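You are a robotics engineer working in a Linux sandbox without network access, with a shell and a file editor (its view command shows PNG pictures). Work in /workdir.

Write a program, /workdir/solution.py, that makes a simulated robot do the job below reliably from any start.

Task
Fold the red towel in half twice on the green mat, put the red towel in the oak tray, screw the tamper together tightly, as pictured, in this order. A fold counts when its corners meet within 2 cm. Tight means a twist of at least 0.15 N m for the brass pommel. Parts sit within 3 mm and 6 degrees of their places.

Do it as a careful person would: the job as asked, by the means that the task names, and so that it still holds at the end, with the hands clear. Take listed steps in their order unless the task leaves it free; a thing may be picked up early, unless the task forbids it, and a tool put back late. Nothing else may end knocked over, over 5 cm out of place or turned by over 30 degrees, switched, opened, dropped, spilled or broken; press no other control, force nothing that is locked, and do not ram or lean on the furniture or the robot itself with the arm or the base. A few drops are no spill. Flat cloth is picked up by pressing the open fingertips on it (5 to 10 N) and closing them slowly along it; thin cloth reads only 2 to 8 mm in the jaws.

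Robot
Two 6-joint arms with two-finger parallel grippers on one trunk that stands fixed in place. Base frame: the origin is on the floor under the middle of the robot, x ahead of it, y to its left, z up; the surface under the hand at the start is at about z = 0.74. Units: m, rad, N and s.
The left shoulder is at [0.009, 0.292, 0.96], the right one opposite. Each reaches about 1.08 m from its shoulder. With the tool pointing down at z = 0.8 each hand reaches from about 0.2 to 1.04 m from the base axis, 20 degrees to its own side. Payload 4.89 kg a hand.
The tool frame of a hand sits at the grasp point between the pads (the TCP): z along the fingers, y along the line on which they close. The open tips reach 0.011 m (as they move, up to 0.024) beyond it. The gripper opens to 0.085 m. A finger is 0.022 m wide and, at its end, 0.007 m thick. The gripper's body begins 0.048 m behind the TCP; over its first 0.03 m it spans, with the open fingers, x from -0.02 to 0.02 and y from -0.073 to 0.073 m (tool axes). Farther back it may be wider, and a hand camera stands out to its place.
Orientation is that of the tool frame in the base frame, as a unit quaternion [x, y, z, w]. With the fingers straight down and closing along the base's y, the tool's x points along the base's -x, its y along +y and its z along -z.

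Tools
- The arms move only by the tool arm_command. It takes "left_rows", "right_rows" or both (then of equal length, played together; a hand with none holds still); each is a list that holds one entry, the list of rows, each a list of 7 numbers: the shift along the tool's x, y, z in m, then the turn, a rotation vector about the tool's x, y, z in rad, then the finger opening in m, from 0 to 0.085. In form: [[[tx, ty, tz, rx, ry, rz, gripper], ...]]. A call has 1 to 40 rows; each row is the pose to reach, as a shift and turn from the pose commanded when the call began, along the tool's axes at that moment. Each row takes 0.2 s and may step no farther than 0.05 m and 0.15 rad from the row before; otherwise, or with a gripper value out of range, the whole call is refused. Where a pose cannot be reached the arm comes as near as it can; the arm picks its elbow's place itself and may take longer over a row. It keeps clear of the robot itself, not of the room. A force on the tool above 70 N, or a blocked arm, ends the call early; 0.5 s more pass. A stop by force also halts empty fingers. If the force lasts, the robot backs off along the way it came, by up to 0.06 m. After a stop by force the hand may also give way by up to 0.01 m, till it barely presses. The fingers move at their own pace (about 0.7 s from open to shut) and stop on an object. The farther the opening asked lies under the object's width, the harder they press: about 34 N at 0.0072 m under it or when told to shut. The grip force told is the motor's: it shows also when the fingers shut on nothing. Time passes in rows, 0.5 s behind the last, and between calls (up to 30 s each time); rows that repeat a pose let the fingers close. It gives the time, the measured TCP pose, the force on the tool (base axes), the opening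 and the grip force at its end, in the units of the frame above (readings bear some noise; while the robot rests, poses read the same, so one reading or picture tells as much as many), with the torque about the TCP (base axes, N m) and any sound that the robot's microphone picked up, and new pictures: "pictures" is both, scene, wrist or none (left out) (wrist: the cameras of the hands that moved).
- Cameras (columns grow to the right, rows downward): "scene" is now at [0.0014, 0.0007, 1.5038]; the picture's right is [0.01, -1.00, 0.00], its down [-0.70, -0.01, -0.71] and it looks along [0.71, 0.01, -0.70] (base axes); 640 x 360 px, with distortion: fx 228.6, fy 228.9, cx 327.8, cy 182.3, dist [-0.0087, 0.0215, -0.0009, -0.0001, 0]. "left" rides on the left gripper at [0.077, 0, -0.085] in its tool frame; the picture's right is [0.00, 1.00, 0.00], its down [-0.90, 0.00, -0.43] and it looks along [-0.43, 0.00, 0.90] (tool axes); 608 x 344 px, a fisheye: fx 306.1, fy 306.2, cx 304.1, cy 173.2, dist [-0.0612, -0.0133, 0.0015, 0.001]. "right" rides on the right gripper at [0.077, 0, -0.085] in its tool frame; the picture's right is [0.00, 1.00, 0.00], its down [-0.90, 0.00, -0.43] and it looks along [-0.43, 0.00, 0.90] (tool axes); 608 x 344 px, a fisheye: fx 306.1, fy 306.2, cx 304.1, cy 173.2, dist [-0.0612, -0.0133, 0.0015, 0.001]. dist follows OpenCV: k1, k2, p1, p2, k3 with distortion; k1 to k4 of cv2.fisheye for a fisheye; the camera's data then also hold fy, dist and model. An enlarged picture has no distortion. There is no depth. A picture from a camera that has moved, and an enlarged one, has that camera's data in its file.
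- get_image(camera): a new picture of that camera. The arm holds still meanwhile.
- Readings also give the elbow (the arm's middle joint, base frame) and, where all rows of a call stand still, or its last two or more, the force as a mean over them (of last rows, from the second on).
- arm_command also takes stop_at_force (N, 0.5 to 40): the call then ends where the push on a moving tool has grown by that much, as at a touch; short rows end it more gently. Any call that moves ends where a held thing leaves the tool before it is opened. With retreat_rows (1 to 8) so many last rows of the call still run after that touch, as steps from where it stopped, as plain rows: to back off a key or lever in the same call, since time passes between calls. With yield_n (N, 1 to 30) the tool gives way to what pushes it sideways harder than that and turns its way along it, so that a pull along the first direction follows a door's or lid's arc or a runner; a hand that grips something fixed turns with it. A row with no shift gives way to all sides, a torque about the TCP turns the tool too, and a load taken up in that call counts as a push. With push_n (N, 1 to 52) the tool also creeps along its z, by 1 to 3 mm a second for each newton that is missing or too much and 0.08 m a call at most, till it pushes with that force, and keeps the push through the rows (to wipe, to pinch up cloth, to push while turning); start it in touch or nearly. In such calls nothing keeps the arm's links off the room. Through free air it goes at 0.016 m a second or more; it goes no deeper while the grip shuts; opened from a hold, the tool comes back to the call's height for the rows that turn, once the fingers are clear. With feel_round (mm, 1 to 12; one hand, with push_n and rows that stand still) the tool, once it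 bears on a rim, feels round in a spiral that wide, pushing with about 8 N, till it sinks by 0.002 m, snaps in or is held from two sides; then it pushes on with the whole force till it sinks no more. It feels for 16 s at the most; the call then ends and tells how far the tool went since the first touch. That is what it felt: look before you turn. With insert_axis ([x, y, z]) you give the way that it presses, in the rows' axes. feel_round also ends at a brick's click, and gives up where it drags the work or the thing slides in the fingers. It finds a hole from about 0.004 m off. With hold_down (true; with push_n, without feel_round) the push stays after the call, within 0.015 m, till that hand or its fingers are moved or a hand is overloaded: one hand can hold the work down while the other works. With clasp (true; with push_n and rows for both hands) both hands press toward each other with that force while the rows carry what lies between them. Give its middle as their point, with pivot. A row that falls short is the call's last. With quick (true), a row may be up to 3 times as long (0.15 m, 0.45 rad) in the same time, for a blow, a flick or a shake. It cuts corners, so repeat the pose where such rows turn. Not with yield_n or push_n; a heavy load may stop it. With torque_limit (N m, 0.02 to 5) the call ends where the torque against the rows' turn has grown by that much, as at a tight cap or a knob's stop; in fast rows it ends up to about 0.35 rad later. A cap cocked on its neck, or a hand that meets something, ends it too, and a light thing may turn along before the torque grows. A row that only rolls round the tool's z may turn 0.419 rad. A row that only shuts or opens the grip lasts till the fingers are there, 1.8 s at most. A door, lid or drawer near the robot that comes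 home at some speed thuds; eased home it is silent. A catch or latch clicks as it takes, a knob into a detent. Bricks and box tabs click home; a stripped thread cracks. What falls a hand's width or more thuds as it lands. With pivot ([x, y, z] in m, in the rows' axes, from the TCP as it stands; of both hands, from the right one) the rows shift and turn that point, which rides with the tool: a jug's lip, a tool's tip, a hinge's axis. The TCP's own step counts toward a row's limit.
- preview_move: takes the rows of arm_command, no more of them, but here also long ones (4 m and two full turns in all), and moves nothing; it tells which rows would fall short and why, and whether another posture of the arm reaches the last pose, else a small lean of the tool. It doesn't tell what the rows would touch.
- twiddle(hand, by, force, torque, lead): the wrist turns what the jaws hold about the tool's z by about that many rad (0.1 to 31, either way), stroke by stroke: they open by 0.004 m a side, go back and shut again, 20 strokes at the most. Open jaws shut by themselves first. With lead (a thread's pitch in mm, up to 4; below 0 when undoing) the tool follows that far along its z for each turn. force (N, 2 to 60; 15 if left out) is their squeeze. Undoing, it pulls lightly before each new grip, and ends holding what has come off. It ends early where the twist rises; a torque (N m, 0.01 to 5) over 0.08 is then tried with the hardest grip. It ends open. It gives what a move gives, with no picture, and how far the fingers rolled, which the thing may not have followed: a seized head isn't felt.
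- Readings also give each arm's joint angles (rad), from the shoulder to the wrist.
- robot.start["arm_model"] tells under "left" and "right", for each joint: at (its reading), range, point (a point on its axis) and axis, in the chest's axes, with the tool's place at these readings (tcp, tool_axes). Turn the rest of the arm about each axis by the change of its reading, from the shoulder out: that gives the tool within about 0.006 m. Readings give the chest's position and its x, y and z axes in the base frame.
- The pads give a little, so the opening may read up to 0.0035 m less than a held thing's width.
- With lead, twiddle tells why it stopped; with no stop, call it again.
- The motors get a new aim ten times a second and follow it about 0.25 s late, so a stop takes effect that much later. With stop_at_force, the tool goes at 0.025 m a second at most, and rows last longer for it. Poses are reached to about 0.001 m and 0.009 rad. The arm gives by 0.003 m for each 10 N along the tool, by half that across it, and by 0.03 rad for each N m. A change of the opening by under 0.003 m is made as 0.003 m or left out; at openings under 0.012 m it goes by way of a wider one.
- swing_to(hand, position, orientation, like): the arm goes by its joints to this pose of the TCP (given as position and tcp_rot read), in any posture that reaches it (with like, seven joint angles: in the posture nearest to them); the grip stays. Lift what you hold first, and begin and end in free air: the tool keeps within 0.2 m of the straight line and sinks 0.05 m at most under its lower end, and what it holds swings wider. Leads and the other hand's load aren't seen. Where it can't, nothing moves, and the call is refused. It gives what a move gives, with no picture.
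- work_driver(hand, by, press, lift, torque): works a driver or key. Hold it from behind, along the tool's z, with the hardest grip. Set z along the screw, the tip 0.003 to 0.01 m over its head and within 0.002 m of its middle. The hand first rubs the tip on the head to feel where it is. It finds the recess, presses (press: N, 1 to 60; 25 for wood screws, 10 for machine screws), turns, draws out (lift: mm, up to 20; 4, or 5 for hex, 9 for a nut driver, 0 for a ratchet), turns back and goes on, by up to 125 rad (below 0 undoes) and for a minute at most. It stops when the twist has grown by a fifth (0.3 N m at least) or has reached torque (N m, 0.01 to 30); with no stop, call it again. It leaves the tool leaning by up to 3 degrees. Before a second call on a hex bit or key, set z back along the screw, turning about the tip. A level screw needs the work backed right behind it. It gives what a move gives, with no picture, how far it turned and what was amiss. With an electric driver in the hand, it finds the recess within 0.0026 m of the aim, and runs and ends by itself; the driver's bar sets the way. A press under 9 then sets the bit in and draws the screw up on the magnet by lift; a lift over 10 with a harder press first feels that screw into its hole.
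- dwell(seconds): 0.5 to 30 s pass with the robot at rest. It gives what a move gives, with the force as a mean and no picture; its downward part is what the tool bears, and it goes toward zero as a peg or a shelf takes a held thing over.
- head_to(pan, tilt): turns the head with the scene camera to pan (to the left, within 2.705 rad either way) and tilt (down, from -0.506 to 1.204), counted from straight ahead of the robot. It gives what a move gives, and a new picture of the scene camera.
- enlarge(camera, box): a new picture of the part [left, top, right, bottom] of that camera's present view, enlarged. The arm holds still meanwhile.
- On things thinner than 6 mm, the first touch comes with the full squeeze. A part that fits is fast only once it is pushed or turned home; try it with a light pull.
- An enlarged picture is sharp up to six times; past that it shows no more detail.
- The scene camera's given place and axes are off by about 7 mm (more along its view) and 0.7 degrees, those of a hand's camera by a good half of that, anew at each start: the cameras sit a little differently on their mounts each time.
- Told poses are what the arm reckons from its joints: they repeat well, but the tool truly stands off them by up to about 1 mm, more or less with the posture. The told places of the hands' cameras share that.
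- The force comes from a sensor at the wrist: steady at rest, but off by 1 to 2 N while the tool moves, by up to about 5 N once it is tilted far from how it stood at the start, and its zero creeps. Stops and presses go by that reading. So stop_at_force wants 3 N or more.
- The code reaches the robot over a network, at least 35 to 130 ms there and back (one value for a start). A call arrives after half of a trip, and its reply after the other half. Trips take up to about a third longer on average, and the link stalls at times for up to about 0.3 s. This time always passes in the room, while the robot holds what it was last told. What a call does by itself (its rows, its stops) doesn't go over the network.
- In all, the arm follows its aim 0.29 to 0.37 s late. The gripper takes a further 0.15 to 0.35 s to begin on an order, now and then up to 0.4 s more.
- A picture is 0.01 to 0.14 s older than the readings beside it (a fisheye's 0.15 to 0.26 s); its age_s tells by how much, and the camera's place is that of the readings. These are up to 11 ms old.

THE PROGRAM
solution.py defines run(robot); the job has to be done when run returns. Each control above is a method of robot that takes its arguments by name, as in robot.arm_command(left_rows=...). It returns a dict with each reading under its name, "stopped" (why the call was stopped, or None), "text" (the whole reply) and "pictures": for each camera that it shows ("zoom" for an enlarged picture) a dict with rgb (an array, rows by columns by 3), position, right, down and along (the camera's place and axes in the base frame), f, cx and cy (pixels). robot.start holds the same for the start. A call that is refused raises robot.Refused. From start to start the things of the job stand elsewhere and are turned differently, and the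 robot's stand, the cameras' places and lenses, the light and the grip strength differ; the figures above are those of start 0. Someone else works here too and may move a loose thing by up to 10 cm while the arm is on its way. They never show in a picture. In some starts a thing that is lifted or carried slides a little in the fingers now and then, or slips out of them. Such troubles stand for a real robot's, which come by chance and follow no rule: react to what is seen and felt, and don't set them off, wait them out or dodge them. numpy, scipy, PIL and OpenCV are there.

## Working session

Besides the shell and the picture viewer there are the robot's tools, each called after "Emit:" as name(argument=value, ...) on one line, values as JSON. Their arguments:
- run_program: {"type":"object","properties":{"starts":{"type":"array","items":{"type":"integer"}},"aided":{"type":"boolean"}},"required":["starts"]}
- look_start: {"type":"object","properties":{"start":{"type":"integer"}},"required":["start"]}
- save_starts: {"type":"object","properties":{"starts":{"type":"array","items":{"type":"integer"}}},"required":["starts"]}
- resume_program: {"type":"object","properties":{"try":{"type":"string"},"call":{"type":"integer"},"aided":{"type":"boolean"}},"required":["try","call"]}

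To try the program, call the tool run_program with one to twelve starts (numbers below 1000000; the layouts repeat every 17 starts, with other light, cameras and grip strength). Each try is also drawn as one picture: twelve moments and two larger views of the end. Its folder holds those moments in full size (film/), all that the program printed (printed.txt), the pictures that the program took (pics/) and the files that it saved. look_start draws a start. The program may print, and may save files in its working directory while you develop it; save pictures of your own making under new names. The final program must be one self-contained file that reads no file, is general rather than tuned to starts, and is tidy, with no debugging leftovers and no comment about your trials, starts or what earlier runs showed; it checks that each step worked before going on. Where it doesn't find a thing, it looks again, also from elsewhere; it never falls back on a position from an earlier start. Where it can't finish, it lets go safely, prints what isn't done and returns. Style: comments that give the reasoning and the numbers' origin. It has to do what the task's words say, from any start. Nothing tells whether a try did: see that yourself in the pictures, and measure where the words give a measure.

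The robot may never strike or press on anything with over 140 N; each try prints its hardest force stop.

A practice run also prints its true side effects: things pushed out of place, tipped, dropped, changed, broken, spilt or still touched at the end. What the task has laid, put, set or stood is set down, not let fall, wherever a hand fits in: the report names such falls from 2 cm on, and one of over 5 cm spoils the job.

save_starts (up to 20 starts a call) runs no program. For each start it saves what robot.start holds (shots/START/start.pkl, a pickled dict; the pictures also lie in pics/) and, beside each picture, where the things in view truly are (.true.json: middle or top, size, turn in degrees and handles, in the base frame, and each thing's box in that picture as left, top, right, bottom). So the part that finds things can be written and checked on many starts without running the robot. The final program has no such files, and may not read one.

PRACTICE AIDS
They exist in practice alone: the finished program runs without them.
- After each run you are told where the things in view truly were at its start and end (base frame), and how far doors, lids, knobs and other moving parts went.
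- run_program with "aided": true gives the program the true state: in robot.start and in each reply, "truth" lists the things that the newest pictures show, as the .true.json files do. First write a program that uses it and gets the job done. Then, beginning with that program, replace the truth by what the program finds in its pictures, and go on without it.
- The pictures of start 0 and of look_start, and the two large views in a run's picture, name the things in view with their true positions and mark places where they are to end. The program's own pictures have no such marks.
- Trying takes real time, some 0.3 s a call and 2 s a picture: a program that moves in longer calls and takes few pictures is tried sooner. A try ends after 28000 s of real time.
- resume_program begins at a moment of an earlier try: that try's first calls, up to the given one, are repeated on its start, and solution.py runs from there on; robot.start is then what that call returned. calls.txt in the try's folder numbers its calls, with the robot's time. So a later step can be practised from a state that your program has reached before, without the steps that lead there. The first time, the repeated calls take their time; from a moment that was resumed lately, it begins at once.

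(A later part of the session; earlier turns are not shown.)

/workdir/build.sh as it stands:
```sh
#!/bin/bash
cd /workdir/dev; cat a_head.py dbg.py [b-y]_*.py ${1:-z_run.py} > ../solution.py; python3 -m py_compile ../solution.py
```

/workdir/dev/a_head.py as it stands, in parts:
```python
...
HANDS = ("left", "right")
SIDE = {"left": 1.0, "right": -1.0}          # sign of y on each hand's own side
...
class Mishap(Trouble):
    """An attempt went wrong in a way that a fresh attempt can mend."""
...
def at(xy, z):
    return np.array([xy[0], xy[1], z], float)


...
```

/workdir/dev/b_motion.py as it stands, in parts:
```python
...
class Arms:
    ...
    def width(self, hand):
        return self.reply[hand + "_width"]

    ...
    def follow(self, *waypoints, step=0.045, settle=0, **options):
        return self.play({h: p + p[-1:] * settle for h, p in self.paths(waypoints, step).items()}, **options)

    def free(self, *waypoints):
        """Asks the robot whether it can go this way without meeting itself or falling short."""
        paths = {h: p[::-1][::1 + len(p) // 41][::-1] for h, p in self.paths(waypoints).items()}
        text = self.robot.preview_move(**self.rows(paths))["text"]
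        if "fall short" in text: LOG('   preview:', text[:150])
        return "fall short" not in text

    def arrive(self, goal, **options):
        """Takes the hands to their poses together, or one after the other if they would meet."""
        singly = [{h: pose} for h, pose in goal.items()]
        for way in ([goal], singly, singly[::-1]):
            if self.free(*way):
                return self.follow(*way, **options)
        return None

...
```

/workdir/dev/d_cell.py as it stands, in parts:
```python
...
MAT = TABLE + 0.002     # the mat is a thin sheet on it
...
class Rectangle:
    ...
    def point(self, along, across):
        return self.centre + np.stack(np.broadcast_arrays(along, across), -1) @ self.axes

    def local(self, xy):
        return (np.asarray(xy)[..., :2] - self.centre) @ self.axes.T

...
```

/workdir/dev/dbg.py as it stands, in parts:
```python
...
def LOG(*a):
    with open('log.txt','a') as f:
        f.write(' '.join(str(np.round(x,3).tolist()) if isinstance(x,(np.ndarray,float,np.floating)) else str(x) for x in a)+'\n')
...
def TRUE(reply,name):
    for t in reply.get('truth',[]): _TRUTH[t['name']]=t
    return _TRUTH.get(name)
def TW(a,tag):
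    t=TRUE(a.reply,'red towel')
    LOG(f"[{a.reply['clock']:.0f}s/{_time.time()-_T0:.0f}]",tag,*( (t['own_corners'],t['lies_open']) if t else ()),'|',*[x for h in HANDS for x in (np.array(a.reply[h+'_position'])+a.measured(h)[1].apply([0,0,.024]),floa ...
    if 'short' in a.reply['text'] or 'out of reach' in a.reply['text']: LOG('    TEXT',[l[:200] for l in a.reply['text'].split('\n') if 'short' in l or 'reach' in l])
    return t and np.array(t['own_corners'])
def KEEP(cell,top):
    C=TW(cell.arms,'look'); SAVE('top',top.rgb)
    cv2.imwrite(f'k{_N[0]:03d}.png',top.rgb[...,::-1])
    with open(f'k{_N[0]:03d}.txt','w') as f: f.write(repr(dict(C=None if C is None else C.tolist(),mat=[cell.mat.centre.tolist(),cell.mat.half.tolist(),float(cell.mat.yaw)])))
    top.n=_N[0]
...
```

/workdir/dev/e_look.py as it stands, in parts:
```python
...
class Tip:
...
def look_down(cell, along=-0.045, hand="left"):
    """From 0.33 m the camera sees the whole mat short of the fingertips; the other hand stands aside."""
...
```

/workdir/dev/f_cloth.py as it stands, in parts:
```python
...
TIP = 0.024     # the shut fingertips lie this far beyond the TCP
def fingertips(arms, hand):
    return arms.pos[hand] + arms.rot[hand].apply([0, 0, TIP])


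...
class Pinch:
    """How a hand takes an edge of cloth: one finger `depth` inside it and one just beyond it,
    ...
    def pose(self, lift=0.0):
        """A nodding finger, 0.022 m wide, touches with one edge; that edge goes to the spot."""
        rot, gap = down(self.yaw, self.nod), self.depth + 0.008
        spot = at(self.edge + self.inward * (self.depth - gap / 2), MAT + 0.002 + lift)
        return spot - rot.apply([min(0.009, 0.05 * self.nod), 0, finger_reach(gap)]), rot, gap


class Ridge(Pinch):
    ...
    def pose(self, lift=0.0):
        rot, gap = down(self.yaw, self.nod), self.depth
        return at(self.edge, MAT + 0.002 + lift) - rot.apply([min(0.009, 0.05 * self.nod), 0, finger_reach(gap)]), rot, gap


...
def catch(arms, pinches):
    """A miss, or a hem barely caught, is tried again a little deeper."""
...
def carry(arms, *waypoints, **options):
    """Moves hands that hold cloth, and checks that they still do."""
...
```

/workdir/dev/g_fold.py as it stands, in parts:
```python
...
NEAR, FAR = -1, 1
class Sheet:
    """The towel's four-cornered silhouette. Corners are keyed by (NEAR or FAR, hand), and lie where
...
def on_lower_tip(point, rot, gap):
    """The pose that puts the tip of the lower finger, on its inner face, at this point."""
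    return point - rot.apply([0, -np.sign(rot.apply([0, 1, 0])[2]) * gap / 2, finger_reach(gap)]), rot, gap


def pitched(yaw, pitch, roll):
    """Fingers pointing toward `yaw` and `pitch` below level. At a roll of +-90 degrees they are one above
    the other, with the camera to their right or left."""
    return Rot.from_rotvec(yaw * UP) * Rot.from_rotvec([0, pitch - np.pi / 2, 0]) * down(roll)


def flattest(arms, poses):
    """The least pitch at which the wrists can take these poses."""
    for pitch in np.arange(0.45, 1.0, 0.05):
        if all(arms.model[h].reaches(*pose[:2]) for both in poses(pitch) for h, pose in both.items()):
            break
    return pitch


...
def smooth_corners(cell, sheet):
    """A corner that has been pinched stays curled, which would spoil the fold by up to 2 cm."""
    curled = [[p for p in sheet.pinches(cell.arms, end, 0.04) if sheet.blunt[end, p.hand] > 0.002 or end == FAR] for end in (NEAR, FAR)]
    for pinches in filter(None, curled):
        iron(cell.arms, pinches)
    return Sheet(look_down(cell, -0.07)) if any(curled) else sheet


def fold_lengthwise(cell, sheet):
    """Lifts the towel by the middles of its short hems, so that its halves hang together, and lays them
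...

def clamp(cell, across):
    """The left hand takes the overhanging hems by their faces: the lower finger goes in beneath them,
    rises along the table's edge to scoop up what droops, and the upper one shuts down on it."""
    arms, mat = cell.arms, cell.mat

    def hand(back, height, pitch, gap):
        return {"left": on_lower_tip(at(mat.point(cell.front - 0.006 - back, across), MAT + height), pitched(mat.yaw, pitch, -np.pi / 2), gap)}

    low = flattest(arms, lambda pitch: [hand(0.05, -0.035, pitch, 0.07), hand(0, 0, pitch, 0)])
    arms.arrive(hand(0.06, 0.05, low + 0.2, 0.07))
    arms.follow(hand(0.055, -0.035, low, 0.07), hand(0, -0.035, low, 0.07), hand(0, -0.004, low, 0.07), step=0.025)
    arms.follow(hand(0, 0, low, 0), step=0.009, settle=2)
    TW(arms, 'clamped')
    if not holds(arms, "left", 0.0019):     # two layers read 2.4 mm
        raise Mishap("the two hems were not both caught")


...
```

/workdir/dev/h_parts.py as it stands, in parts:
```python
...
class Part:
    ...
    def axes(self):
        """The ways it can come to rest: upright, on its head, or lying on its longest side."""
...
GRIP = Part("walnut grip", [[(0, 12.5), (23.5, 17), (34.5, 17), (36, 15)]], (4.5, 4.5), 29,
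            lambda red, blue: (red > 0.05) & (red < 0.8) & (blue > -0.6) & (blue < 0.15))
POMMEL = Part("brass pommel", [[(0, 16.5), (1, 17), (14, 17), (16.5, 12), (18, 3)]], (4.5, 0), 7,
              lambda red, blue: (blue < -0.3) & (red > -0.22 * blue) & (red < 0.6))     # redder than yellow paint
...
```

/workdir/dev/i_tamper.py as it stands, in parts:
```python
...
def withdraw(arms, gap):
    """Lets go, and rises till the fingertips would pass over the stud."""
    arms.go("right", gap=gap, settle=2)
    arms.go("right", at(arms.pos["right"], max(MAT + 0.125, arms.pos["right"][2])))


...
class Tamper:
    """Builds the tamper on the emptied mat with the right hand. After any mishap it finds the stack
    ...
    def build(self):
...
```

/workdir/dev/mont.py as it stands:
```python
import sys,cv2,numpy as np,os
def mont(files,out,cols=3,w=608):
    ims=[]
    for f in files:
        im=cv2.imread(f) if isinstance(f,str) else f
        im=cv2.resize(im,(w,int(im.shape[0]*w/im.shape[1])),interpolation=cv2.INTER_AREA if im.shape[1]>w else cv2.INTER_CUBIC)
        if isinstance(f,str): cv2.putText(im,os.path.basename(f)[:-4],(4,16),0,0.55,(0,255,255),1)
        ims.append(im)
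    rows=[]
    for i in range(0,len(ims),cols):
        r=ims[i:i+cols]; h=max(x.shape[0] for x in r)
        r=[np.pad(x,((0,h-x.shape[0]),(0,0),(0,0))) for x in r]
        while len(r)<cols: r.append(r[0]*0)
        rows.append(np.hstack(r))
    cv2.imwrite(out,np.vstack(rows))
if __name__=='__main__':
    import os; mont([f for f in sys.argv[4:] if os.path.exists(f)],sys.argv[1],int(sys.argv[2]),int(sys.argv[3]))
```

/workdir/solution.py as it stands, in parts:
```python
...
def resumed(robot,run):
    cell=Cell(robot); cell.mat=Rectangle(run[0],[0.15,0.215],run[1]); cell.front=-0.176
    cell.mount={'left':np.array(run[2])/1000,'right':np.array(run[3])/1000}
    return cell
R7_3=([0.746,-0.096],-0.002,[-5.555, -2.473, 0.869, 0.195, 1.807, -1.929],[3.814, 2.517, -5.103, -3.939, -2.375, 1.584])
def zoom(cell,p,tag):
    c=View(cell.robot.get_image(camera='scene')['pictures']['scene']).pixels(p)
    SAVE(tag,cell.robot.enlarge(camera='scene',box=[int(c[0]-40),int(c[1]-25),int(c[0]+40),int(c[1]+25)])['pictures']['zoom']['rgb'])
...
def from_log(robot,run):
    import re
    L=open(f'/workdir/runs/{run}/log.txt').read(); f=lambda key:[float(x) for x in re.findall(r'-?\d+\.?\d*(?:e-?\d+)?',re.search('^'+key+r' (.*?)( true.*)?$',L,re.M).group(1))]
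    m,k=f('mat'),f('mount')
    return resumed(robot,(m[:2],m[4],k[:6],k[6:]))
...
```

```bash
cd /workdir; cut -c1-170 runs/048_start114/log.txt; ls runs/048_start114/*near*png | tr '\n' ' '; python3 dev/mont.py m.png 3 400 $(ls runs/048_start114/*near*png | tail -6); tail -3 runs/048_start114/calls.txt
```

```text
   over t grip U0.89 e2 U0.87 e2 U0.78 e2 tilt 0
   near t grip U0.88 e1 tilt 0
[196s/175] gripped [878, -340, 786] w 34.0 Fz 0.7 Tz 0.01 t grip [1, 1, -28] -83 tilt 0 
[203s/182] set down [664, -145, 788] w 34.0 Fz 1.0 Tz -0.01 t grip [1, 0, -28] -88 tilt 0 
   near t grip U0.83 e1 tilt 0
[220s/196] gripped [663, -141, 789] w 33.7 Fz 0.5 Tz -0.07 t grip [2, -4, -29] -89 tilt 1 
[226s/202] set down [674, -161, 764] w 33.7 Fz 0.5 Tz 0.01 t grip [-14, 26, -4] -153 tilt 90 
   near t grip L0.73 e10 tilt 79
[242s/215] gripped [658, -143, 777] w 34.7 Fz 0.9 Tz 0.0 t grip [-3, 8, -20] -115 tilt 79 
[249s/223] set down [824, -295, 775] w 34.0 Fz 0.4 Tz -0.01 t grip [-6, -8, -19] 9 tilt 80 
   over pommel U0.89 e2 U0.49 e227 U0.28 e68 tilt 0
   near pommel U0.90 e2 tilt 0
[273s/244] gripped [745, -323, 765] w 32.4 Fz 1.0 Tz 0.01 pommel [1, 1, -16] 44 tilt 0 
[279s/251] set down [663, -145, 767] w 32.4 Fz 1.1 Tz 0.0 pommel [2, 0, -16] 36 tilt 0 
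   near pommel U0.89 e1 tilt 0
[296s/263] gripped [663, -141, 769] w 33.7 Fz 0.5 Tz -0.09 pommel [2, -4, -18] 36 tilt 0 
[302s/270] set down [674, -162, 764] w 32.4 Fz 0.5 Tz 0.0 pommel [-9, 16, -3] 27 tilt 91 
   near pommel L0.69 e2 tilt 89
[321s/284] gripped [664, -130, 772] w 34.0 Fz 0.8 Tz -0.04 pommel [7, -13, -13] 28 tilt 89 
runs/048_start114/v002_grip_near_0.png runs/048_start114/v003_grip_near_0.png runs/048_start114/v004_grip_near_0.png runs/048_start114/v006_mmel_near_0.png runs/048_start114/v007_mmel_near_0.png runs/048_start114/v008_mmel_near_0.png 146 321.0 s arm_command
147 322.5 s arm_command
148 323.9 s arm_command
```

View /workdir/m.png

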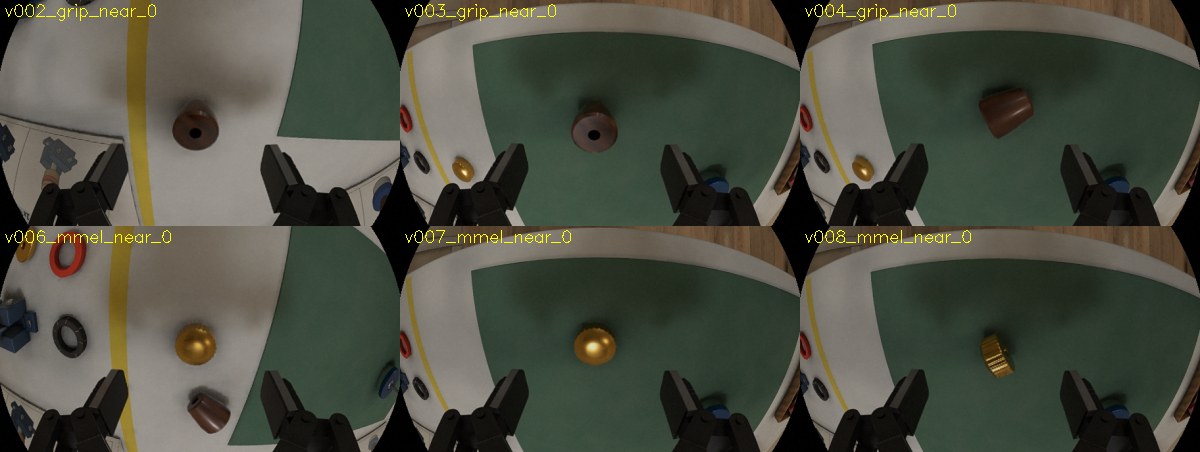

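```bash
cd /workdir/dev; cat t_lib.txt > exp11.txt; cat >> exp11.txt <<'EOF'
def run(robot):
    cell=from_log(robot,'047_start114'); arms=cell.arms; TRUE(robot.start,'x'); T=Tamper(cell); T.count=2; T.axis=np.array([0.766,-0.006])
    T.last={GRIP:np.array([0.78,-0.25]),POMMEL:np.array([0.68,-0.14])}; withdraw(arms,0.05)
    try:
        T.build(); LOG('DONE')
    except Trouble as t: LOG('TROUBLE',t)
EOF
cat x_common.txt exp11.txt > zz.txt; cd ..; ./build.sh zz.txt
```

```text
(no output)
```

Emit:
resume_program(try="runs/048_start114", call=148, aided=true)

```text
start 114: the program ran to its end; ended at 848 s after 237 calls; force stops 0; side effects: none; picture: runs/049_start114/film.png
truly, at the start (base frame, m): red towel middle [0.784, -0.039, 0.759], its own corners [[0.705, -0.056, 0.747], [0.779, -0.14, 0.748], [0.804, -0.127, 0.743], [0.795, 0.085, 0.743]], 22% lying open; green mat top [0.745, -0.045, 0.742], turned -90.0 degrees; towel tray top [0.725, 0.304, 0.746], turned -92.0 degrees; tamping disc middle [0.622, -0.355, 0.777], turned -159.0 degrees; blue levelling collar middle [1.004, -0.252, 0.745], turned -12.0 degrees; walnut tamper grip middle [0.878, -0.34, 0.758], turned -83.0 degrees; brass pommel middle [0.747, -0.323, 0.749], turned 40.0 degrees; oak tray middle [0.725, 0.304, 0.754], turned -92.0 degrees; new seal middle [0.675, -0.453, 0.745], turned -90.0 degrees; brass crown disc middle [0.655, -0.531, 0.745], turned -90.0 degrees; cracked seal middle [0.76, -0.453, 0.745], turned -90.0 degrees; knurled nut middle [0.655, -0.603, 0.748], turned -90.0 degrees; leaflet middle [1.055, 0.032, 0.873], turned -75.0 degrees
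truly, at the end (base frame, m): red towel middle [0.75, 0.298, 0.77], its own corners [[0.765, 0.245, 0.753], [0.83, 0.322, 0.755], [0.799, 0.34, 0.757], [0.722, 0.307, 0.747]], 17% lying open; green mat top [0.745, -0.045, 0.742], turned -90.0 degrees; towel tray top [0.725, 0.304, 0.746], turned -92.0 degrees; tamping disc middle [0.747, 0.006, 0.779], turned 137.0 degrees; blue levelling collar middle [0.746, 0.006, 0.762], turned -101.0 degrees; walnut tamper grip middle [0.747, 0.006, 0.785], turned -175.0 degrees; brass pommel middle [0.747, 0.006, 0.812], turned 5.0 degrees; oak tray middle [0.725, 0.304, 0.754], turned -92.0 degrees; leaflet middle [1.055, 0.032, 0.873], turned -75.0 degrees
the walnut grip slipped out of the fingers; trying again
the walnut grip slipped out of the fingers; trying again
```

```bash
cd /workdir; grep -v rolled runs/049_start114/log.txt | sed -e 's/ Fz.*Tz [-0-9.]*//' | cut -c1-150
```

```text
   over collar U0.72 e1 U0.72 e1 U0.38 e6 tilt 0
   near collar U0.73 e0 tilt 0
[352s/126] gripped [768, -6, 777] w 58.0 collar [-1, 0, -15] -22 tilt 0 
[356s/132] set down [752, 5, 778] w 58.0 collar [-1, 0, -16] -52 tilt 0 
   near collar U0.76 e1 tilt 0
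[373s/144] gripped [751, 6, 794] w 7.9 g disc [0, -1, -15] -174 tilt 0 
[382s/151] centred [752, 6, 794] w 7.9 g disc [0, 0, -15] -174 tilt 0 
[394s/160] shoulder 25.2 [752, 6, 791] w 22.3 g disc [0, 0, -12] -174 tilt 0 collar [0, 0, -29] -52 tilt 0 t grip [57, -74, -34] -3 tilt 79 
   over t grip L0.62 e12 L0.28 e255 L0.32 e383 tilt 79
   near t grip L0.80 e11 tilt 79
[422s/186] gripped [808, -78, 777] w 34.4 t grip [0, 10, -20] -5 tilt 79 
MISHAP the walnut grip slipped out of the fingers
   over collar U0.72 e0 U0.72 e0 U0.48 e4 tilt 0
   near collar U0.72 e2 tilt 0
[454s/209] gripped [749, 7, 795] w 7.9 g disc [0, -1, -16] -174 tilt 0 
[463s/216] centred [749, 7, 794] w 7.9 g disc [0, 0, -15] -173 tilt 0 
[474s/225] shoulder 25.2 [749, 8, 791] w 21.6 g disc [0, 0, -12] -173 tilt 0 collar [0, 1, -29] -51 tilt 0 t grip [-37, -85, -34] 145 tilt 79 
   over t grip L0.77 e11 L0.28 e239 L0.30 e375 tilt 79
   near t grip L0.67 e11 tilt 79
[502s/250] gripped [719, -70, 778] w 34.0 t grip [-8, -8, -21] 145 tilt 79 
[508s/256] set down [663, -90, 777] w 34.0 t grip [5, -10, -20] -142 tilt 79 
   near t grip L0.77 e12 tilt 79
[528s/270] gripped [655, -79, 772] w 34.0 t grip [13, -21, -15] -142 tilt 79 
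[534s/276] set down [666, -98, 788] w 34.0 t grip [-5, 10, -28] -114 tilt 1 
   near t grip U0.87 e1 tilt 0
[549s/287] gripped [662, -88, 788] w 33.7 t grip [0, 0, -28] -113 tilt 0 
MISHAP the walnut grip slipped out of the fingers
   over collar U0.72 e1 U0.72 e1 U0.41 e6 tilt 0
   near collar U0.78 e1 tilt 0
[581s/312] gripped [749, 8, 794] w 7.9 g disc [0, -1, -15] -173 tilt 0 
[590s/319] centred [749, 7, 794] w 7.9 g disc [0, 1, -15] -173 tilt 0 
[602s/328] shoulder 25.2 [749, 8, 791] w 21.6 g disc [0, 0, -12] -173 tilt 0 collar [-1, 0, -29] -51 tilt 0 t grip [-87, -119, -31] -132 tilt 0 
   over t grip U0.91 e0 L0.28 e228 L0.28 e228 tilt 0
   near t grip U0.86 e1 tilt 0
[632s/357] gripped [663, -110, 789] w 32.4 t grip [0, -2, -29] -125 tilt 2 
[640s/365] centred [662, -112, 788] w 34.0 t grip [1, 0, -28] -125 tilt 0 
[649s/373] on: short 0.1 miss [0.1 0.8 0. ] [748, 8, 814] w 34.0 t grip [1, 0, -29] -125 tilt 0 g disc [1, 0, -35] -173 tilt 0 
[658s/382] shoulder 61.2 [749, 8, 827] w 22.0 g disc [0, 0, -48] -173 tilt 0 collar [-1, 0, -65] -51 tilt 0 t grip [0, 0, -42] -125 tilt 0 
   over pommel U0.91 e2 U0.48 e228 U0.13 e356 tilt 0
   near pommel U0.92 e2 tilt 0
[686s/413] gripped [746, -322, 765] w 33.1 pommel [1, -1, -16] 40 tilt 0 
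[692s/421] set down [664, -90, 767] w 32.4 pommel [1, 0, -16] 72 tilt 0 
   near pommel U0.89 e1 tilt 0
[707s/433] gripped [665, -89, 767] w 34.0 pommel [0, -1, -16] 72 tilt 0 
[716s/441] centred [665, -89, 766] w 32.4 pommel [0, 0, -15] 72 tilt 0 
[722s/449] on: short -0.2 miss [ 0.2 -0.2  0. ] [749, 8, 831] w 32.4 pommel [-1, 0, -15] 72 tilt 0 g disc [-1, 0, -52] -173 tilt 0 
[730s/456] shoulder 81.3 [749, 7, 847] w 22.0 g disc [-1, 1, -68] -173 tilt 0 collar [-1, 1, -85] -51 tilt 0 t grip [-1, 2, -62] -125 tilt 0 pommel [-
stopped: the twist at the wrist rose to the torque asked for
[836s/572] tightened [749, 5, 867] w 60.5 pommel [-2, 1, -55] 5 tilt 0 g disc [-2, 1, -88] 137 tilt 0 collar [-3, 1, -105] -101 tilt 0 
[845s/579] shoulder 77.7 [748, 7, 843] w 22.3 g disc [-1, -1, -64] 137 tilt 0 collar [-2, -1, -81] -101 tilt 0 t grip [-1, -1, -58] -175 tilt 0 pommel
DONE
```

```bash
cd /workdir; cp dev/i_tamper.py dev/old/i_tamper_v2.py; ls runs/039_start3 runs/039_start3/film; grep -v "sheet" runs/039_start3/log.txt | cut -c1-200 | tail -22; python3 dev/mont.py m.png 3 480 runs/039_start3/d*_z.jpg
```

```text
runs/039_start3:
calls.txt
d001_top.jpg
d002_top.jpg
d003_z.jpg
d004_top.jpg
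d005_z.jpg
d006_z.jpg
d007_z.jpg
film
film.png
k001.png
k001.txt
k002.png
k002.txt
k004.png
k004.txt
log.txt
pics
printed.txt
solution.py

runs/039_start3/film:
00_63s.png
01_71s.png
02_87s.png
03_93s.png
04_99s.png
05_105s.png
06_122s.png
07_132s.png
08_142s.png
09_150s.png
10_168s.png
11_168s.png
[87s/55] on mat [[0.652, 0.094, 0.743], [0.668, -0.246, 0.743], [0.645, -0.261, 0.743], [0.641, 0.094, 0.743]] 0.47 | [0.746, 0.09, 0.75] 2.4 [0.745, -0.258, 0.75] 2.4  
[93s/69] laid [[0.557, 0.094, 0.727], [0.569, -0.249, 0.728], [0.555, -0.26, 0.727], [0.553, 0.094, 0.728]] 0.45 | [0.654, 0.09, 0.75] 2.4 [0.654, -0.258, 0.75] 2.4  
[99s/78] look [[0.558, 0.094, 0.727], [0.569, -0.249, 0.728], [0.556, -0.26, 0.727], [0.553, 0.094, 0.727]] 0.48 | [0.646, -0.076, 1.047] 85.2 [0.685, -0.386, 0.938] 40.5  
[107s/88] clamped [[0.557, 0.093, 0.727], [0.569, -0.248, 0.729], [0.555, -0.258, 0.727], [0.552, 0.093, 0.728]] 0.5 | [0.564, -0.097, 0.743] 2.7 [0.685, -0.386, 0.938] 40.5  
  ridge 3.139 0.0
[113s/106] down [[0.557, 0.093, 0.727], [0.569, -0.248, 0.729], [0.555, -0.258, 0.727], [0.552, 0.093, 0.728]] 0.5 | [0.564, -0.097, 0.743] 2.7 [0.662, -0.081, 0.744] 40.5  
[122s/128] shut [[0.559, 0.089, 0.734], [0.563, -0.252, 0.729], [0.559, -0.255, 0.736], [0.558, 0.088, 0.734]] 0.48 | [0.564, -0.097, 0.743] 2.7 [0.662, -0.081, 0.745] 8.3  
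[123s/134] up [[0.56, 0.087, 0.736], [0.562, -0.252, 0.73], [0.559, -0.255, 0.736], [0.558, 0.086, 0.737]] 0.47 | [0.564, -0.097, 0.743] 2.7 [0.662, -0.082, 0.756] 1.5  
  free True
[127s/143] hanging [[0.618, -0.218, 0.778], [0.603, -0.22, 0.812], [0.586, -0.234, 0.813], [0.611, -0.21, 0.791]] 0.1 | [0.638, -0.222, 0.948] 2.4 [0.736, -0.206, 0.942] 1.5  
[132s/154] fold2 [[0.621, -0.144, 0.744], [0.618, -0.129, 0.745], [0.621, -0.149, 0.744], [0.611, -0.128, 0.744]] 0.25 | [0.638, 0.003, 0.758] 2.4 [0.737, 0.018, 0.753] 1.5  
[133s/158] open [[0.62, -0.144, 0.744], [0.618, -0.129, 0.745], [0.621, -0.148, 0.745], [0.611, -0.128, 0.744]] 0.25 | [0.645, 0.004, 0.769] 24.5 [0.737, 0.019, 0.752] 24.8  
[136s/161] free [[0.621, -0.144, 0.744], [0.618, -0.129, 0.745], [0.62, -0.147, 0.745], [0.611, -0.128, 0.744]] 0.26 | [0.609, 0.003, 0.86] 24.5 [0.772, 0.019, 0.841] 24.8  
[142s/165] look [[0.621, -0.144, 0.744], [0.618, -0.129, 0.745], [0.62, -0.147, 0.745], [0.611, -0.128, 0.744]] 0.26 | [0.647, -0.077, 1.048] 85.2 [0.685, -0.385, 0.939] 39.6  
[145s/168] down [[0.621, -0.144, 0.744], [0.618, -0.129, 0.745], [0.62, -0.147, 0.745], [0.611, -0.128, 0.744]] 0.26 | [0.682, 0.018, 0.744] 44.4 [0.685, -0.385, 0.939] 39.6  
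[148s/176] shut [[0.621, -0.144, 0.744], [0.618, -0.129, 0.745], [0.619, -0.143, 0.744], [0.611, -0.128, 0.744]] 0.24 | [0.683, -0.001, 0.745] 6.5 [0.685, -0.385, 0.939] 39.6  
[150s/180] up [[0.62, -0.145, 0.743], [0.618, -0.13, 0.745], [0.618, -0.144, 0.743], [0.611, -0.129, 0.744]] 0.23 | [0.681, -0.003, 0.757] 3.2 [0.685, -0.385, 0.939] 39.6  
[157s/208] over tray [[0.798, 0.187, 0.79], [0.796, 0.194, 0.795], [0.832, 0.172, 0.818], [0.795, 0.189, 0.791]] 0.07 | [0.794, 0.238, 0.956] 3.2 [0.685, -0.385, 0.939] 39.6  
[160s/234] in tray [[0.791, 0.186, 0.749], [0.793, 0.201, 0.747], [0.797, 0.169, 0.747], [0.788, 0.187, 0.747]] 0.24 | [0.663, 0.24, 0.765] 3.2 [0.685, -0.385, 0.939] 39.6  
[162s/243] open [[0.791, 0.186, 0.749], [0.793, 0.201, 0.747], [0.798, 0.169, 0.747], [0.788, 0.187, 0.747]] 0.25 | [0.678, 0.24, 0.775] 35.2 [0.685, -0.385, 0.939] 39.6  
[164s/249] free [[0.791, 0.186, 0.749], [0.793, 0.201, 0.747], [0.797, 0.169, 0.747], [0.788, 0.187, 0.747]] 0.25 | [0.63, 0.24, 0.874] 35.2 [0.685, -0.385, 0.939] 39.6  
[168s/252] end [[0.791, 0.186, 0.749], [0.793, 0.201, 0.747], [0.797, 0.169, 0.747], [0.788, 0.187, 0.747]] 0.25 | [0.693, 0.239, 0.967] 84.8 [0.685, -0.385, 0.939] 39.6  
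```

View /workdir/m.png

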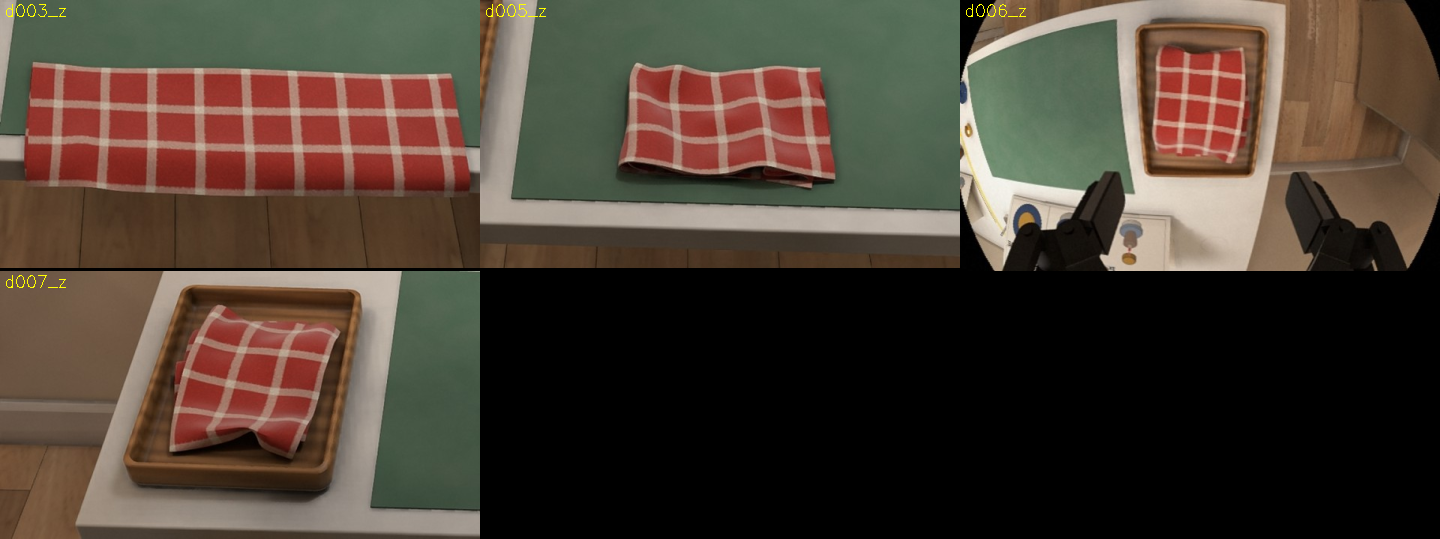

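```bash
cd /workdir/dev; cp g_fold.py old/g_fold_v1.py; python3 - <<'EOF'
s=open('g_fold.py').read()
i=s.index('def clamp(')
s=s[:i]+'''def jaws_at_edge(cell, across, back=0.0, height=0.0, pitch=0.5, roll=-np.pi / 2, gap=0.0):
    """The pose with the lower fingertip 6 mm before the table's edge, pointing at it."""
    mat = cell.mat
    return on_lower_tip(at(mat.point(cell.front - 0.006 - back, across), MAT + height), pitched(mat.yaw, pitch, roll), gap)


def clamp(cell, hand, across):
    """Takes the overhanging hems by their faces: the lower finger goes in beneath them,
    rises along the table's edge to scoop up what droops, and the upper one shuts down on it."""
    arms = cell.arms

    def jaws(back, height, pitch, gap):
        return {hand: jaws_at_edge(cell, across, back, height, pitch, gap=gap)}

    low = flattest(arms, lambda pitch: [jaws(0.05, -0.035, pitch, 0.07), jaws(0, 0, pitch, 0)])
    LOG('  pitch', low)
    arms.arrive(jaws(0.06, 0.05, low + 0.2, 0.07))
    arms.follow(jaws(0.055, -0.035, low, 0.07), jaws(0, -0.035, low, 0.07), jaws(0, -0.004, low, 0.07), step=0.025)
    arms.follow(jaws(0, 0, low, 0), step=0.009, settle=2)
    TW(arms, 'clamped')
    return low


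def fold_across(cell, strip, bite=0.022, second=False):
    """Takes the two right corners by their faces and turns them over onto the left ones."""
    arms, mat = cell.arms, cell.mat
    start, end = (mat.local(strip.corners[NEAR, h])[1] - SIDE[h] * bite for h in ("right", "left"))
    pitch = clamp(cell, "right", start)
    far = Pinch(arms, "left", Tip(strip.corners[FAR, "right"] - 0.012 * strip.box.axes[0], strip.box.axes[1]), strip.box.axes[0], 0.034)
    if second and not (arms.arrive({"left": far.pose(0.06)}) and catch(arms, [far])):
        raise Mishap("the far corner was not caught")
    held, rot = fingertips(arms, "left"), arms.rot["left"]
    goal = strip.corners[FAR, "left"] - 0.012 * strip.box.axes[0] - 0.012 * strip.box.axes[1]

    def hands(k, height, turned, back=0.0, gap=0.0):
        poses = {"right": jaws_at_edge(cell, start + k * (end - start), back, height, pitch, (turned - 0.5) * np.pi, gap)}
        if second:
            poses["left"] = (at(held[:2] + k * (goal - held[:2]), MAT + height + 0.004 + back) - rot.apply([0, 0, TIP]), rot, gap)
        return poses

    path = [hands(*row) for row in ((0.04, 0.05, 0.15), (0.25, 0.11, 0.35), (0.5, 0.125, 0.55), (0.75, 0.09, 0.8), (0.95, 0.035, 1), (1, 0.008, 1))]
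    LOG('  free', arms.free(*path))
    carry(arms, *path, step=0.025, settle=1)
    TW(arms, 'over')
    arms.follow(hands(1, 0.008, 1, 0, 0.022), step=0.005, settle=2)
    TW(arms, 'open')
    arms.follow(hands(1, 0.008, 1, 0.04, 0.022), step=0.01)
    arms.follow(hands(1, 0.08, 1, 0.06, 0.022))
    TW(arms, 'free')
'''
open('g_fold.py','w').write(s)
s=open('dbg.py').read()
i=s.index('def TW('); j=s.index('def KEEP')
s=s[:i]+'''def TW(a,tag):
    t=TRUE(a.reply,'red towel'); C=t and np.array(t['own_corners'])
    d=[] if not t else np.round([1000*np.linalg.norm(C[i]-C[j]) for i,j in ((0,3),(1,2),(0,1),(2,3),(0,2),(1,3))]).astype(int).tolist()
    LOG(f"[{a.reply['clock']:.0f}s]",tag,*( (str(np.round(C*1000).astype(int).tolist()).replace(' ',''),t['lies_open'],str(d).replace(' ','')) if t else ()),'w',*[float(round(a.width(h)*1000,1)) for h in HANDS], 'STOP '+str(a.reply['stopped'])[:100] if a.reply['stopped'] else '')
    if 'short' in a.reply['text'] or 'out of reach' in a.reply['text']: LOG('    TEXT',[l[:200] for l in a.reply['text'].split('\\n') if 'short' in l or 'reach' in l])
    return C
'''+s[j:]
open('dbg.py','w').write(s)
EOF
cat > exp12.txt <<'EOF'
def run(robot):
    cell=resumed(robot,R7_3); arms=cell.arms
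    sheet=smooth_corners(cell,Sheet(look_down(cell,-0.08)))
    fold_lengthwise(cell,sheet)
    strip=Sheet(look_down(cell,-0.1))
    fold_across(cell,strip)
    packet=Sheet(look_down(cell,-0.1))
    zoom(cell,at(packet.box.centre,MAT),'z')
EOF
cat > go.sh <<'EOF'
#!/bin/bash
cd /workdir/dev; cat x_common.txt "$@" > zz.txt; cd ..; ./build.sh zz.txt
EOF
chmod +x go.sh; ./go.sh exp12.txt
```

```text
(no output)
```

Emit:
resume_program(try="runs/007_start3", call=28, aided=true)

```text
start 3: the program ran to its end; ended at 141 s after 44 calls; force stops 0; side effects: none; picture: runs/050_start3/film.png
truly, at the start (base frame, m): red towel middle [0.783, -0.088, 0.763], its own corners [[0.728, -0.098, 0.743], [0.813, -0.185, 0.749], [0.817, -0.104, 0.795], [0.804, 0.027, 0.743]], 25% lying open; green mat top [0.745, -0.095, 0.742], turned -90.0 degrees; towel tray top [0.723, 0.239, 0.746], turned -91.0 degrees; tamping disc middle [1.057, -0.33, 0.777], turned -48.0 degrees; blue levelling collar middle [0.655, -0.357, 0.745], turned 100.0 degrees; walnut tamper grip middle [0.827, -0.474, 0.758], turned -178.0 degrees; brass pommel middle [0.758, -0.362, 0.749], turned -57.0 degrees; new seal middle [0.675, -0.503, 0.745], turned -90.0 degrees; brass crown disc middle [0.655, -0.581, 0.745], turned -90.0 degrees; knurled nut middle [0.655, -0.653, 0.748], turned -90.0 degrees; cracked seal middle [0.76, -0.503, 0.745], turned -90.0 degrees; oak tray middle [0.723, 0.239, 0.754], turned -91.0 degrees; yellow tray middle [0.72, -0.76, 0.751], turned -90.0 degrees
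truly, at the end (base frame, m): red towel middle [0.595, 0.006, 0.743], its own corners [[0.559, 0.096, 0.72], [0.552, 0.075, 0.753], [0.536, 0.087, 0.737], [0.555, 0.095, 0.72]], 26% lying open; green mat top [0.745, -0.095, 0.742], turned -90.0 degrees; towel tray top [0.723, 0.239, 0.746], turned -91.0 degrees; tamping disc middle [1.057, -0.33, 0.777], turned -48.0 degrees; blue levelling collar middle [0.655, -0.357, 0.745], turned 100.0 degrees; walnut tamper grip middle [0.827, -0.474, 0.758], turned -178.0 degrees; brass pommel middle [0.758, -0.362, 0.749], turned -57.0 degrees; new seal middle [0.675, -0.503, 0.745], turned -90.0 degrees; cracked seal middle [0.76, -0.503, 0.745], turned -90.0 degrees; brass crown disc middle [0.655, -0.581, 0.745], turned -90.0 degrees; knurled nut middle [0.655, -0.653, 0.748], turned -90.0 degrees; yellow tray middle [0.72, -0.76, 0.751], turned -90.0 degrees; leaflet middle [1.009, -0.67, 0.873], turned -90.0 degrees
```

```bash
cd /workdir; grep -v "down\|shut" runs/050_start3/log.txt | cut -c1-170; python3 dev/mont.py m.png 4 400 runs/050_start3/d*.jpg; grep -n get_image runs/050_start3/calls.txt | tr '\n' ';'
```

```text
[68s] look [[857,84,757],[862,-245,754],[636,-275,743],[617,81,743]] 0.97 [240,228,329,357,422,408] w 84.8 39.6 
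  sheet [0.255, 0.361] 0.047 [0.619, 0.08] 0 [0.637, -0.277] 2 [0.87, 0.093] 5 [0.88, -0.263] 2
[78s] ironed [[857,84,757],[862,-245,754],[639,-275,743],[617,81,743]] 0.97 [240,225,329,357,420,408] w 84.8 55.6 
[87s] ironed [[863,91,747],[865,-248,753],[638,-275,743],[618,80,743]] 0.98 [245,229,339,356,430,411] w 55.6 54.7 
[89s] look [[863,91,747],[865,-248,753],[638,-275,743],[618,80,743]] 0.98 [245,229,339,356,430,411] w 85.2 39.9 
  sheet [0.254, 0.362] 0.04 [0.62, 0.08] 0 [0.637, -0.276] 2 [0.866, 0.093] 0 [0.882, -0.264] 12
[100s] up [[847,94,747],[854,-250,753],[652,-275,743],[635,82,743]] 0.9 [212,204,344,357,417,398] w 2.4 2.4 
[104s] taut [[645,95,788],[647,-245,797],[629,-260,785],[638,91,784]] 0.07 [9,26,340,351,355,336] w 2.4 2.4 STOP stopped in row 3 (right hand): the force on the tool chan
[107s] on mat [[653,95,743],[666,-248,743],[646,-261,743],[641,93,743]] 0.46 [12,24,343,354,356,342] w 2.4 2.4 
[112s] laid [[557,94,722],[569,-252,730],[556,-264,728],[552,93,724]] 0.45 [5,18,346,357,358,345] w 2.4 2.4 
[118s] look [[557,94,722],[569,-252,730],[556,-263,728],[553,93,724]] 0.48 [5,17,346,356,357,345] w 85.2 40.5 
  sheet [0.116, 0.364] 0.009 [0.557, 0.091] 3 [0.558, -0.26] 1 [0.669, 0.103] 5 [0.672, -0.269] 5
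  pitch 0.45
[126s] clamped [[557,93,722],[564,-250,738],[548,-259,740],[553,92,724]] 0.5 [5,18,343,351,353,342] w 85.2 11.6 
  free True
[132s] over [[553,96,723],[563,77,751],[544,85,758],[549,96,726]] 0.26 [5,22,35,34,38,34] w 85.2 2.7 
[134s] open [[559,96,721],[565,77,766],[546,86,762],[555,95,721]] 0.26 [4,21,49,43,44,49] w 85.2 21.6 
[137s] free [[559,96,720],[552,75,753],[536,87,737],[555,95,720]] 0.26 [4,26,40,27,30,39] w 85.2 21.6 
[140s] look [[559,96,720],[552,75,753],[536,87,737],[555,95,720]] 0.26 [4,26,40,27,30,39] w 85.2 39.6 
  sheet [0.127, 0.182] -0.017 [0.544, 0.091] 3 [0.541, -0.073] 0 [0.667, 0.102] 5 [0.662, -0.086] 5
5:5 14.4 s get_image;17:17 39.8 s get_image;31:31 67.8 s get_image;44:44 89.5 s get_image;58:58 118.1 s get_image;70:70 140.6 s get_image;71:71 140.7 s get_image;
```

View /workdir/m.png

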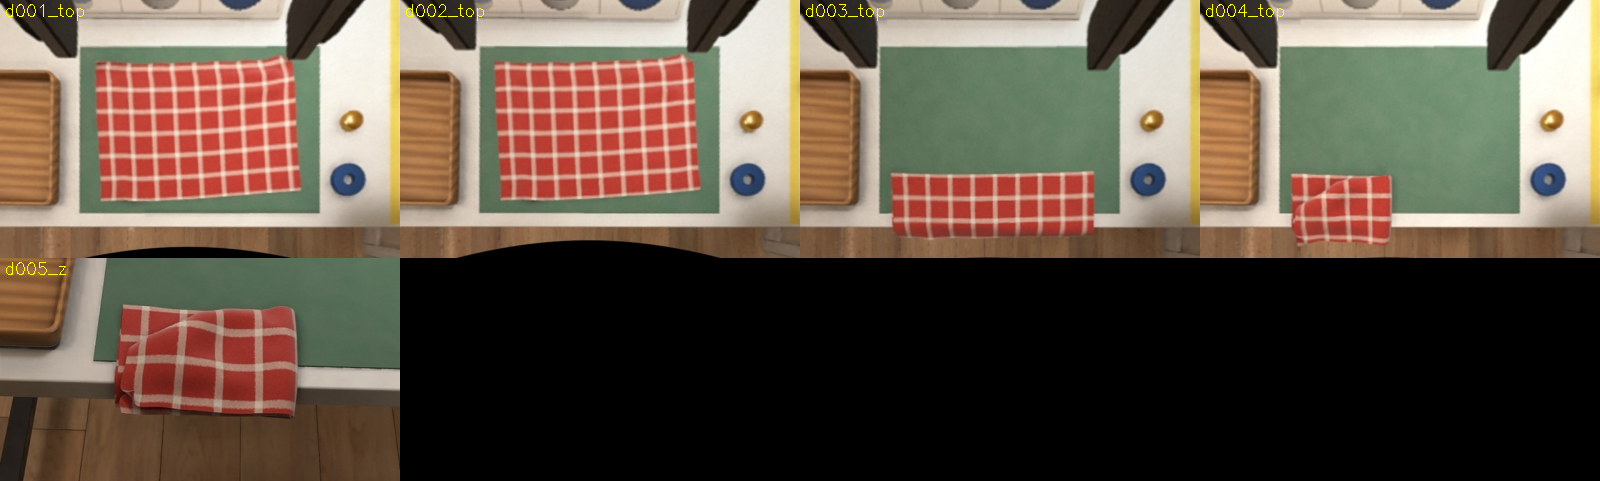

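```bash
cd /workdir; ls; ls dev; wc -l dev/*.py; cat dev/build.sh build.sh dev/go.sh 2>/dev/null
```

```text
__pycache__
build.sh
dev
m.png
m2.png
m_right.png
m_scene.png
pics
runs
shots
solution.py
start0
a_head.py
b_motion.py
base0.py
c_cam.py
claims
cover.py
d_cell.py
dbg.py
e_look.py
exp1.py
exp10.txt
exp11.txt
exp12.txt
exp2.py
exp3.txt
exp4.txt
exp5.txt
exp6.txt
exp7.txt
exp7_lib.txt
exp8.txt
exp8_lib.txt
exp9.txt
exp9_lib.txt
exputil.py
f_cloth.py
g_fold.py
go.sh
h_parts.py
i_tamper.py
kin.py
ktest.py
mont.py
old
pinches.py
plib.py
ptest.py
ptest2.py
ptest3.py
ptest4.py
ptest5.py
short.py
show.sh
t_lib.txt
tools.py
truth.py
vis0.py
x_common.txt
z_run.py
zz.txt
    50 dev/a_head.py
   140 dev/b_motion.py
    48 dev/base0.py
    69 dev/c_cam.py
     9 dev/cover.py
   151 dev/d_cell.py
    36 dev/dbg.py
   129 dev/e_look.py
    76 dev/exp1.py
    16 dev/exp2.py
    44 dev/exputil.py
   267 dev/f_cloth.py
   168 dev/g_fold.py
   180 dev/h_parts.py
   407 dev/i_tamper.py
    43 dev/kin.py
    20 dev/ktest.py
    17 dev/mont.py
    17 dev/pinches.py
    14 dev/plib.py
    28 dev/ptest.py
    22 dev/ptest2.py
    19 dev/ptest3.py
    13 dev/ptest4.py
     9 dev/ptest5.py
    14 dev/short.py
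    10 dev/tools.py
    16 dev/truth.py
    18 dev/vis0.py
    16 dev/z_run.py
  2066 total
#!/bin/bash
cd /workdir/dev; cat a_head.py dbg.py [b-y]_*.py ${1:-z_run.py} > ../solution.py; python3 -m py_compile ../solution.py
#!/bin/bash
cd /workdir/dev; cat x_common.txt "$@" > zz.txt; cd ..; ./build.sh zz.txt
```

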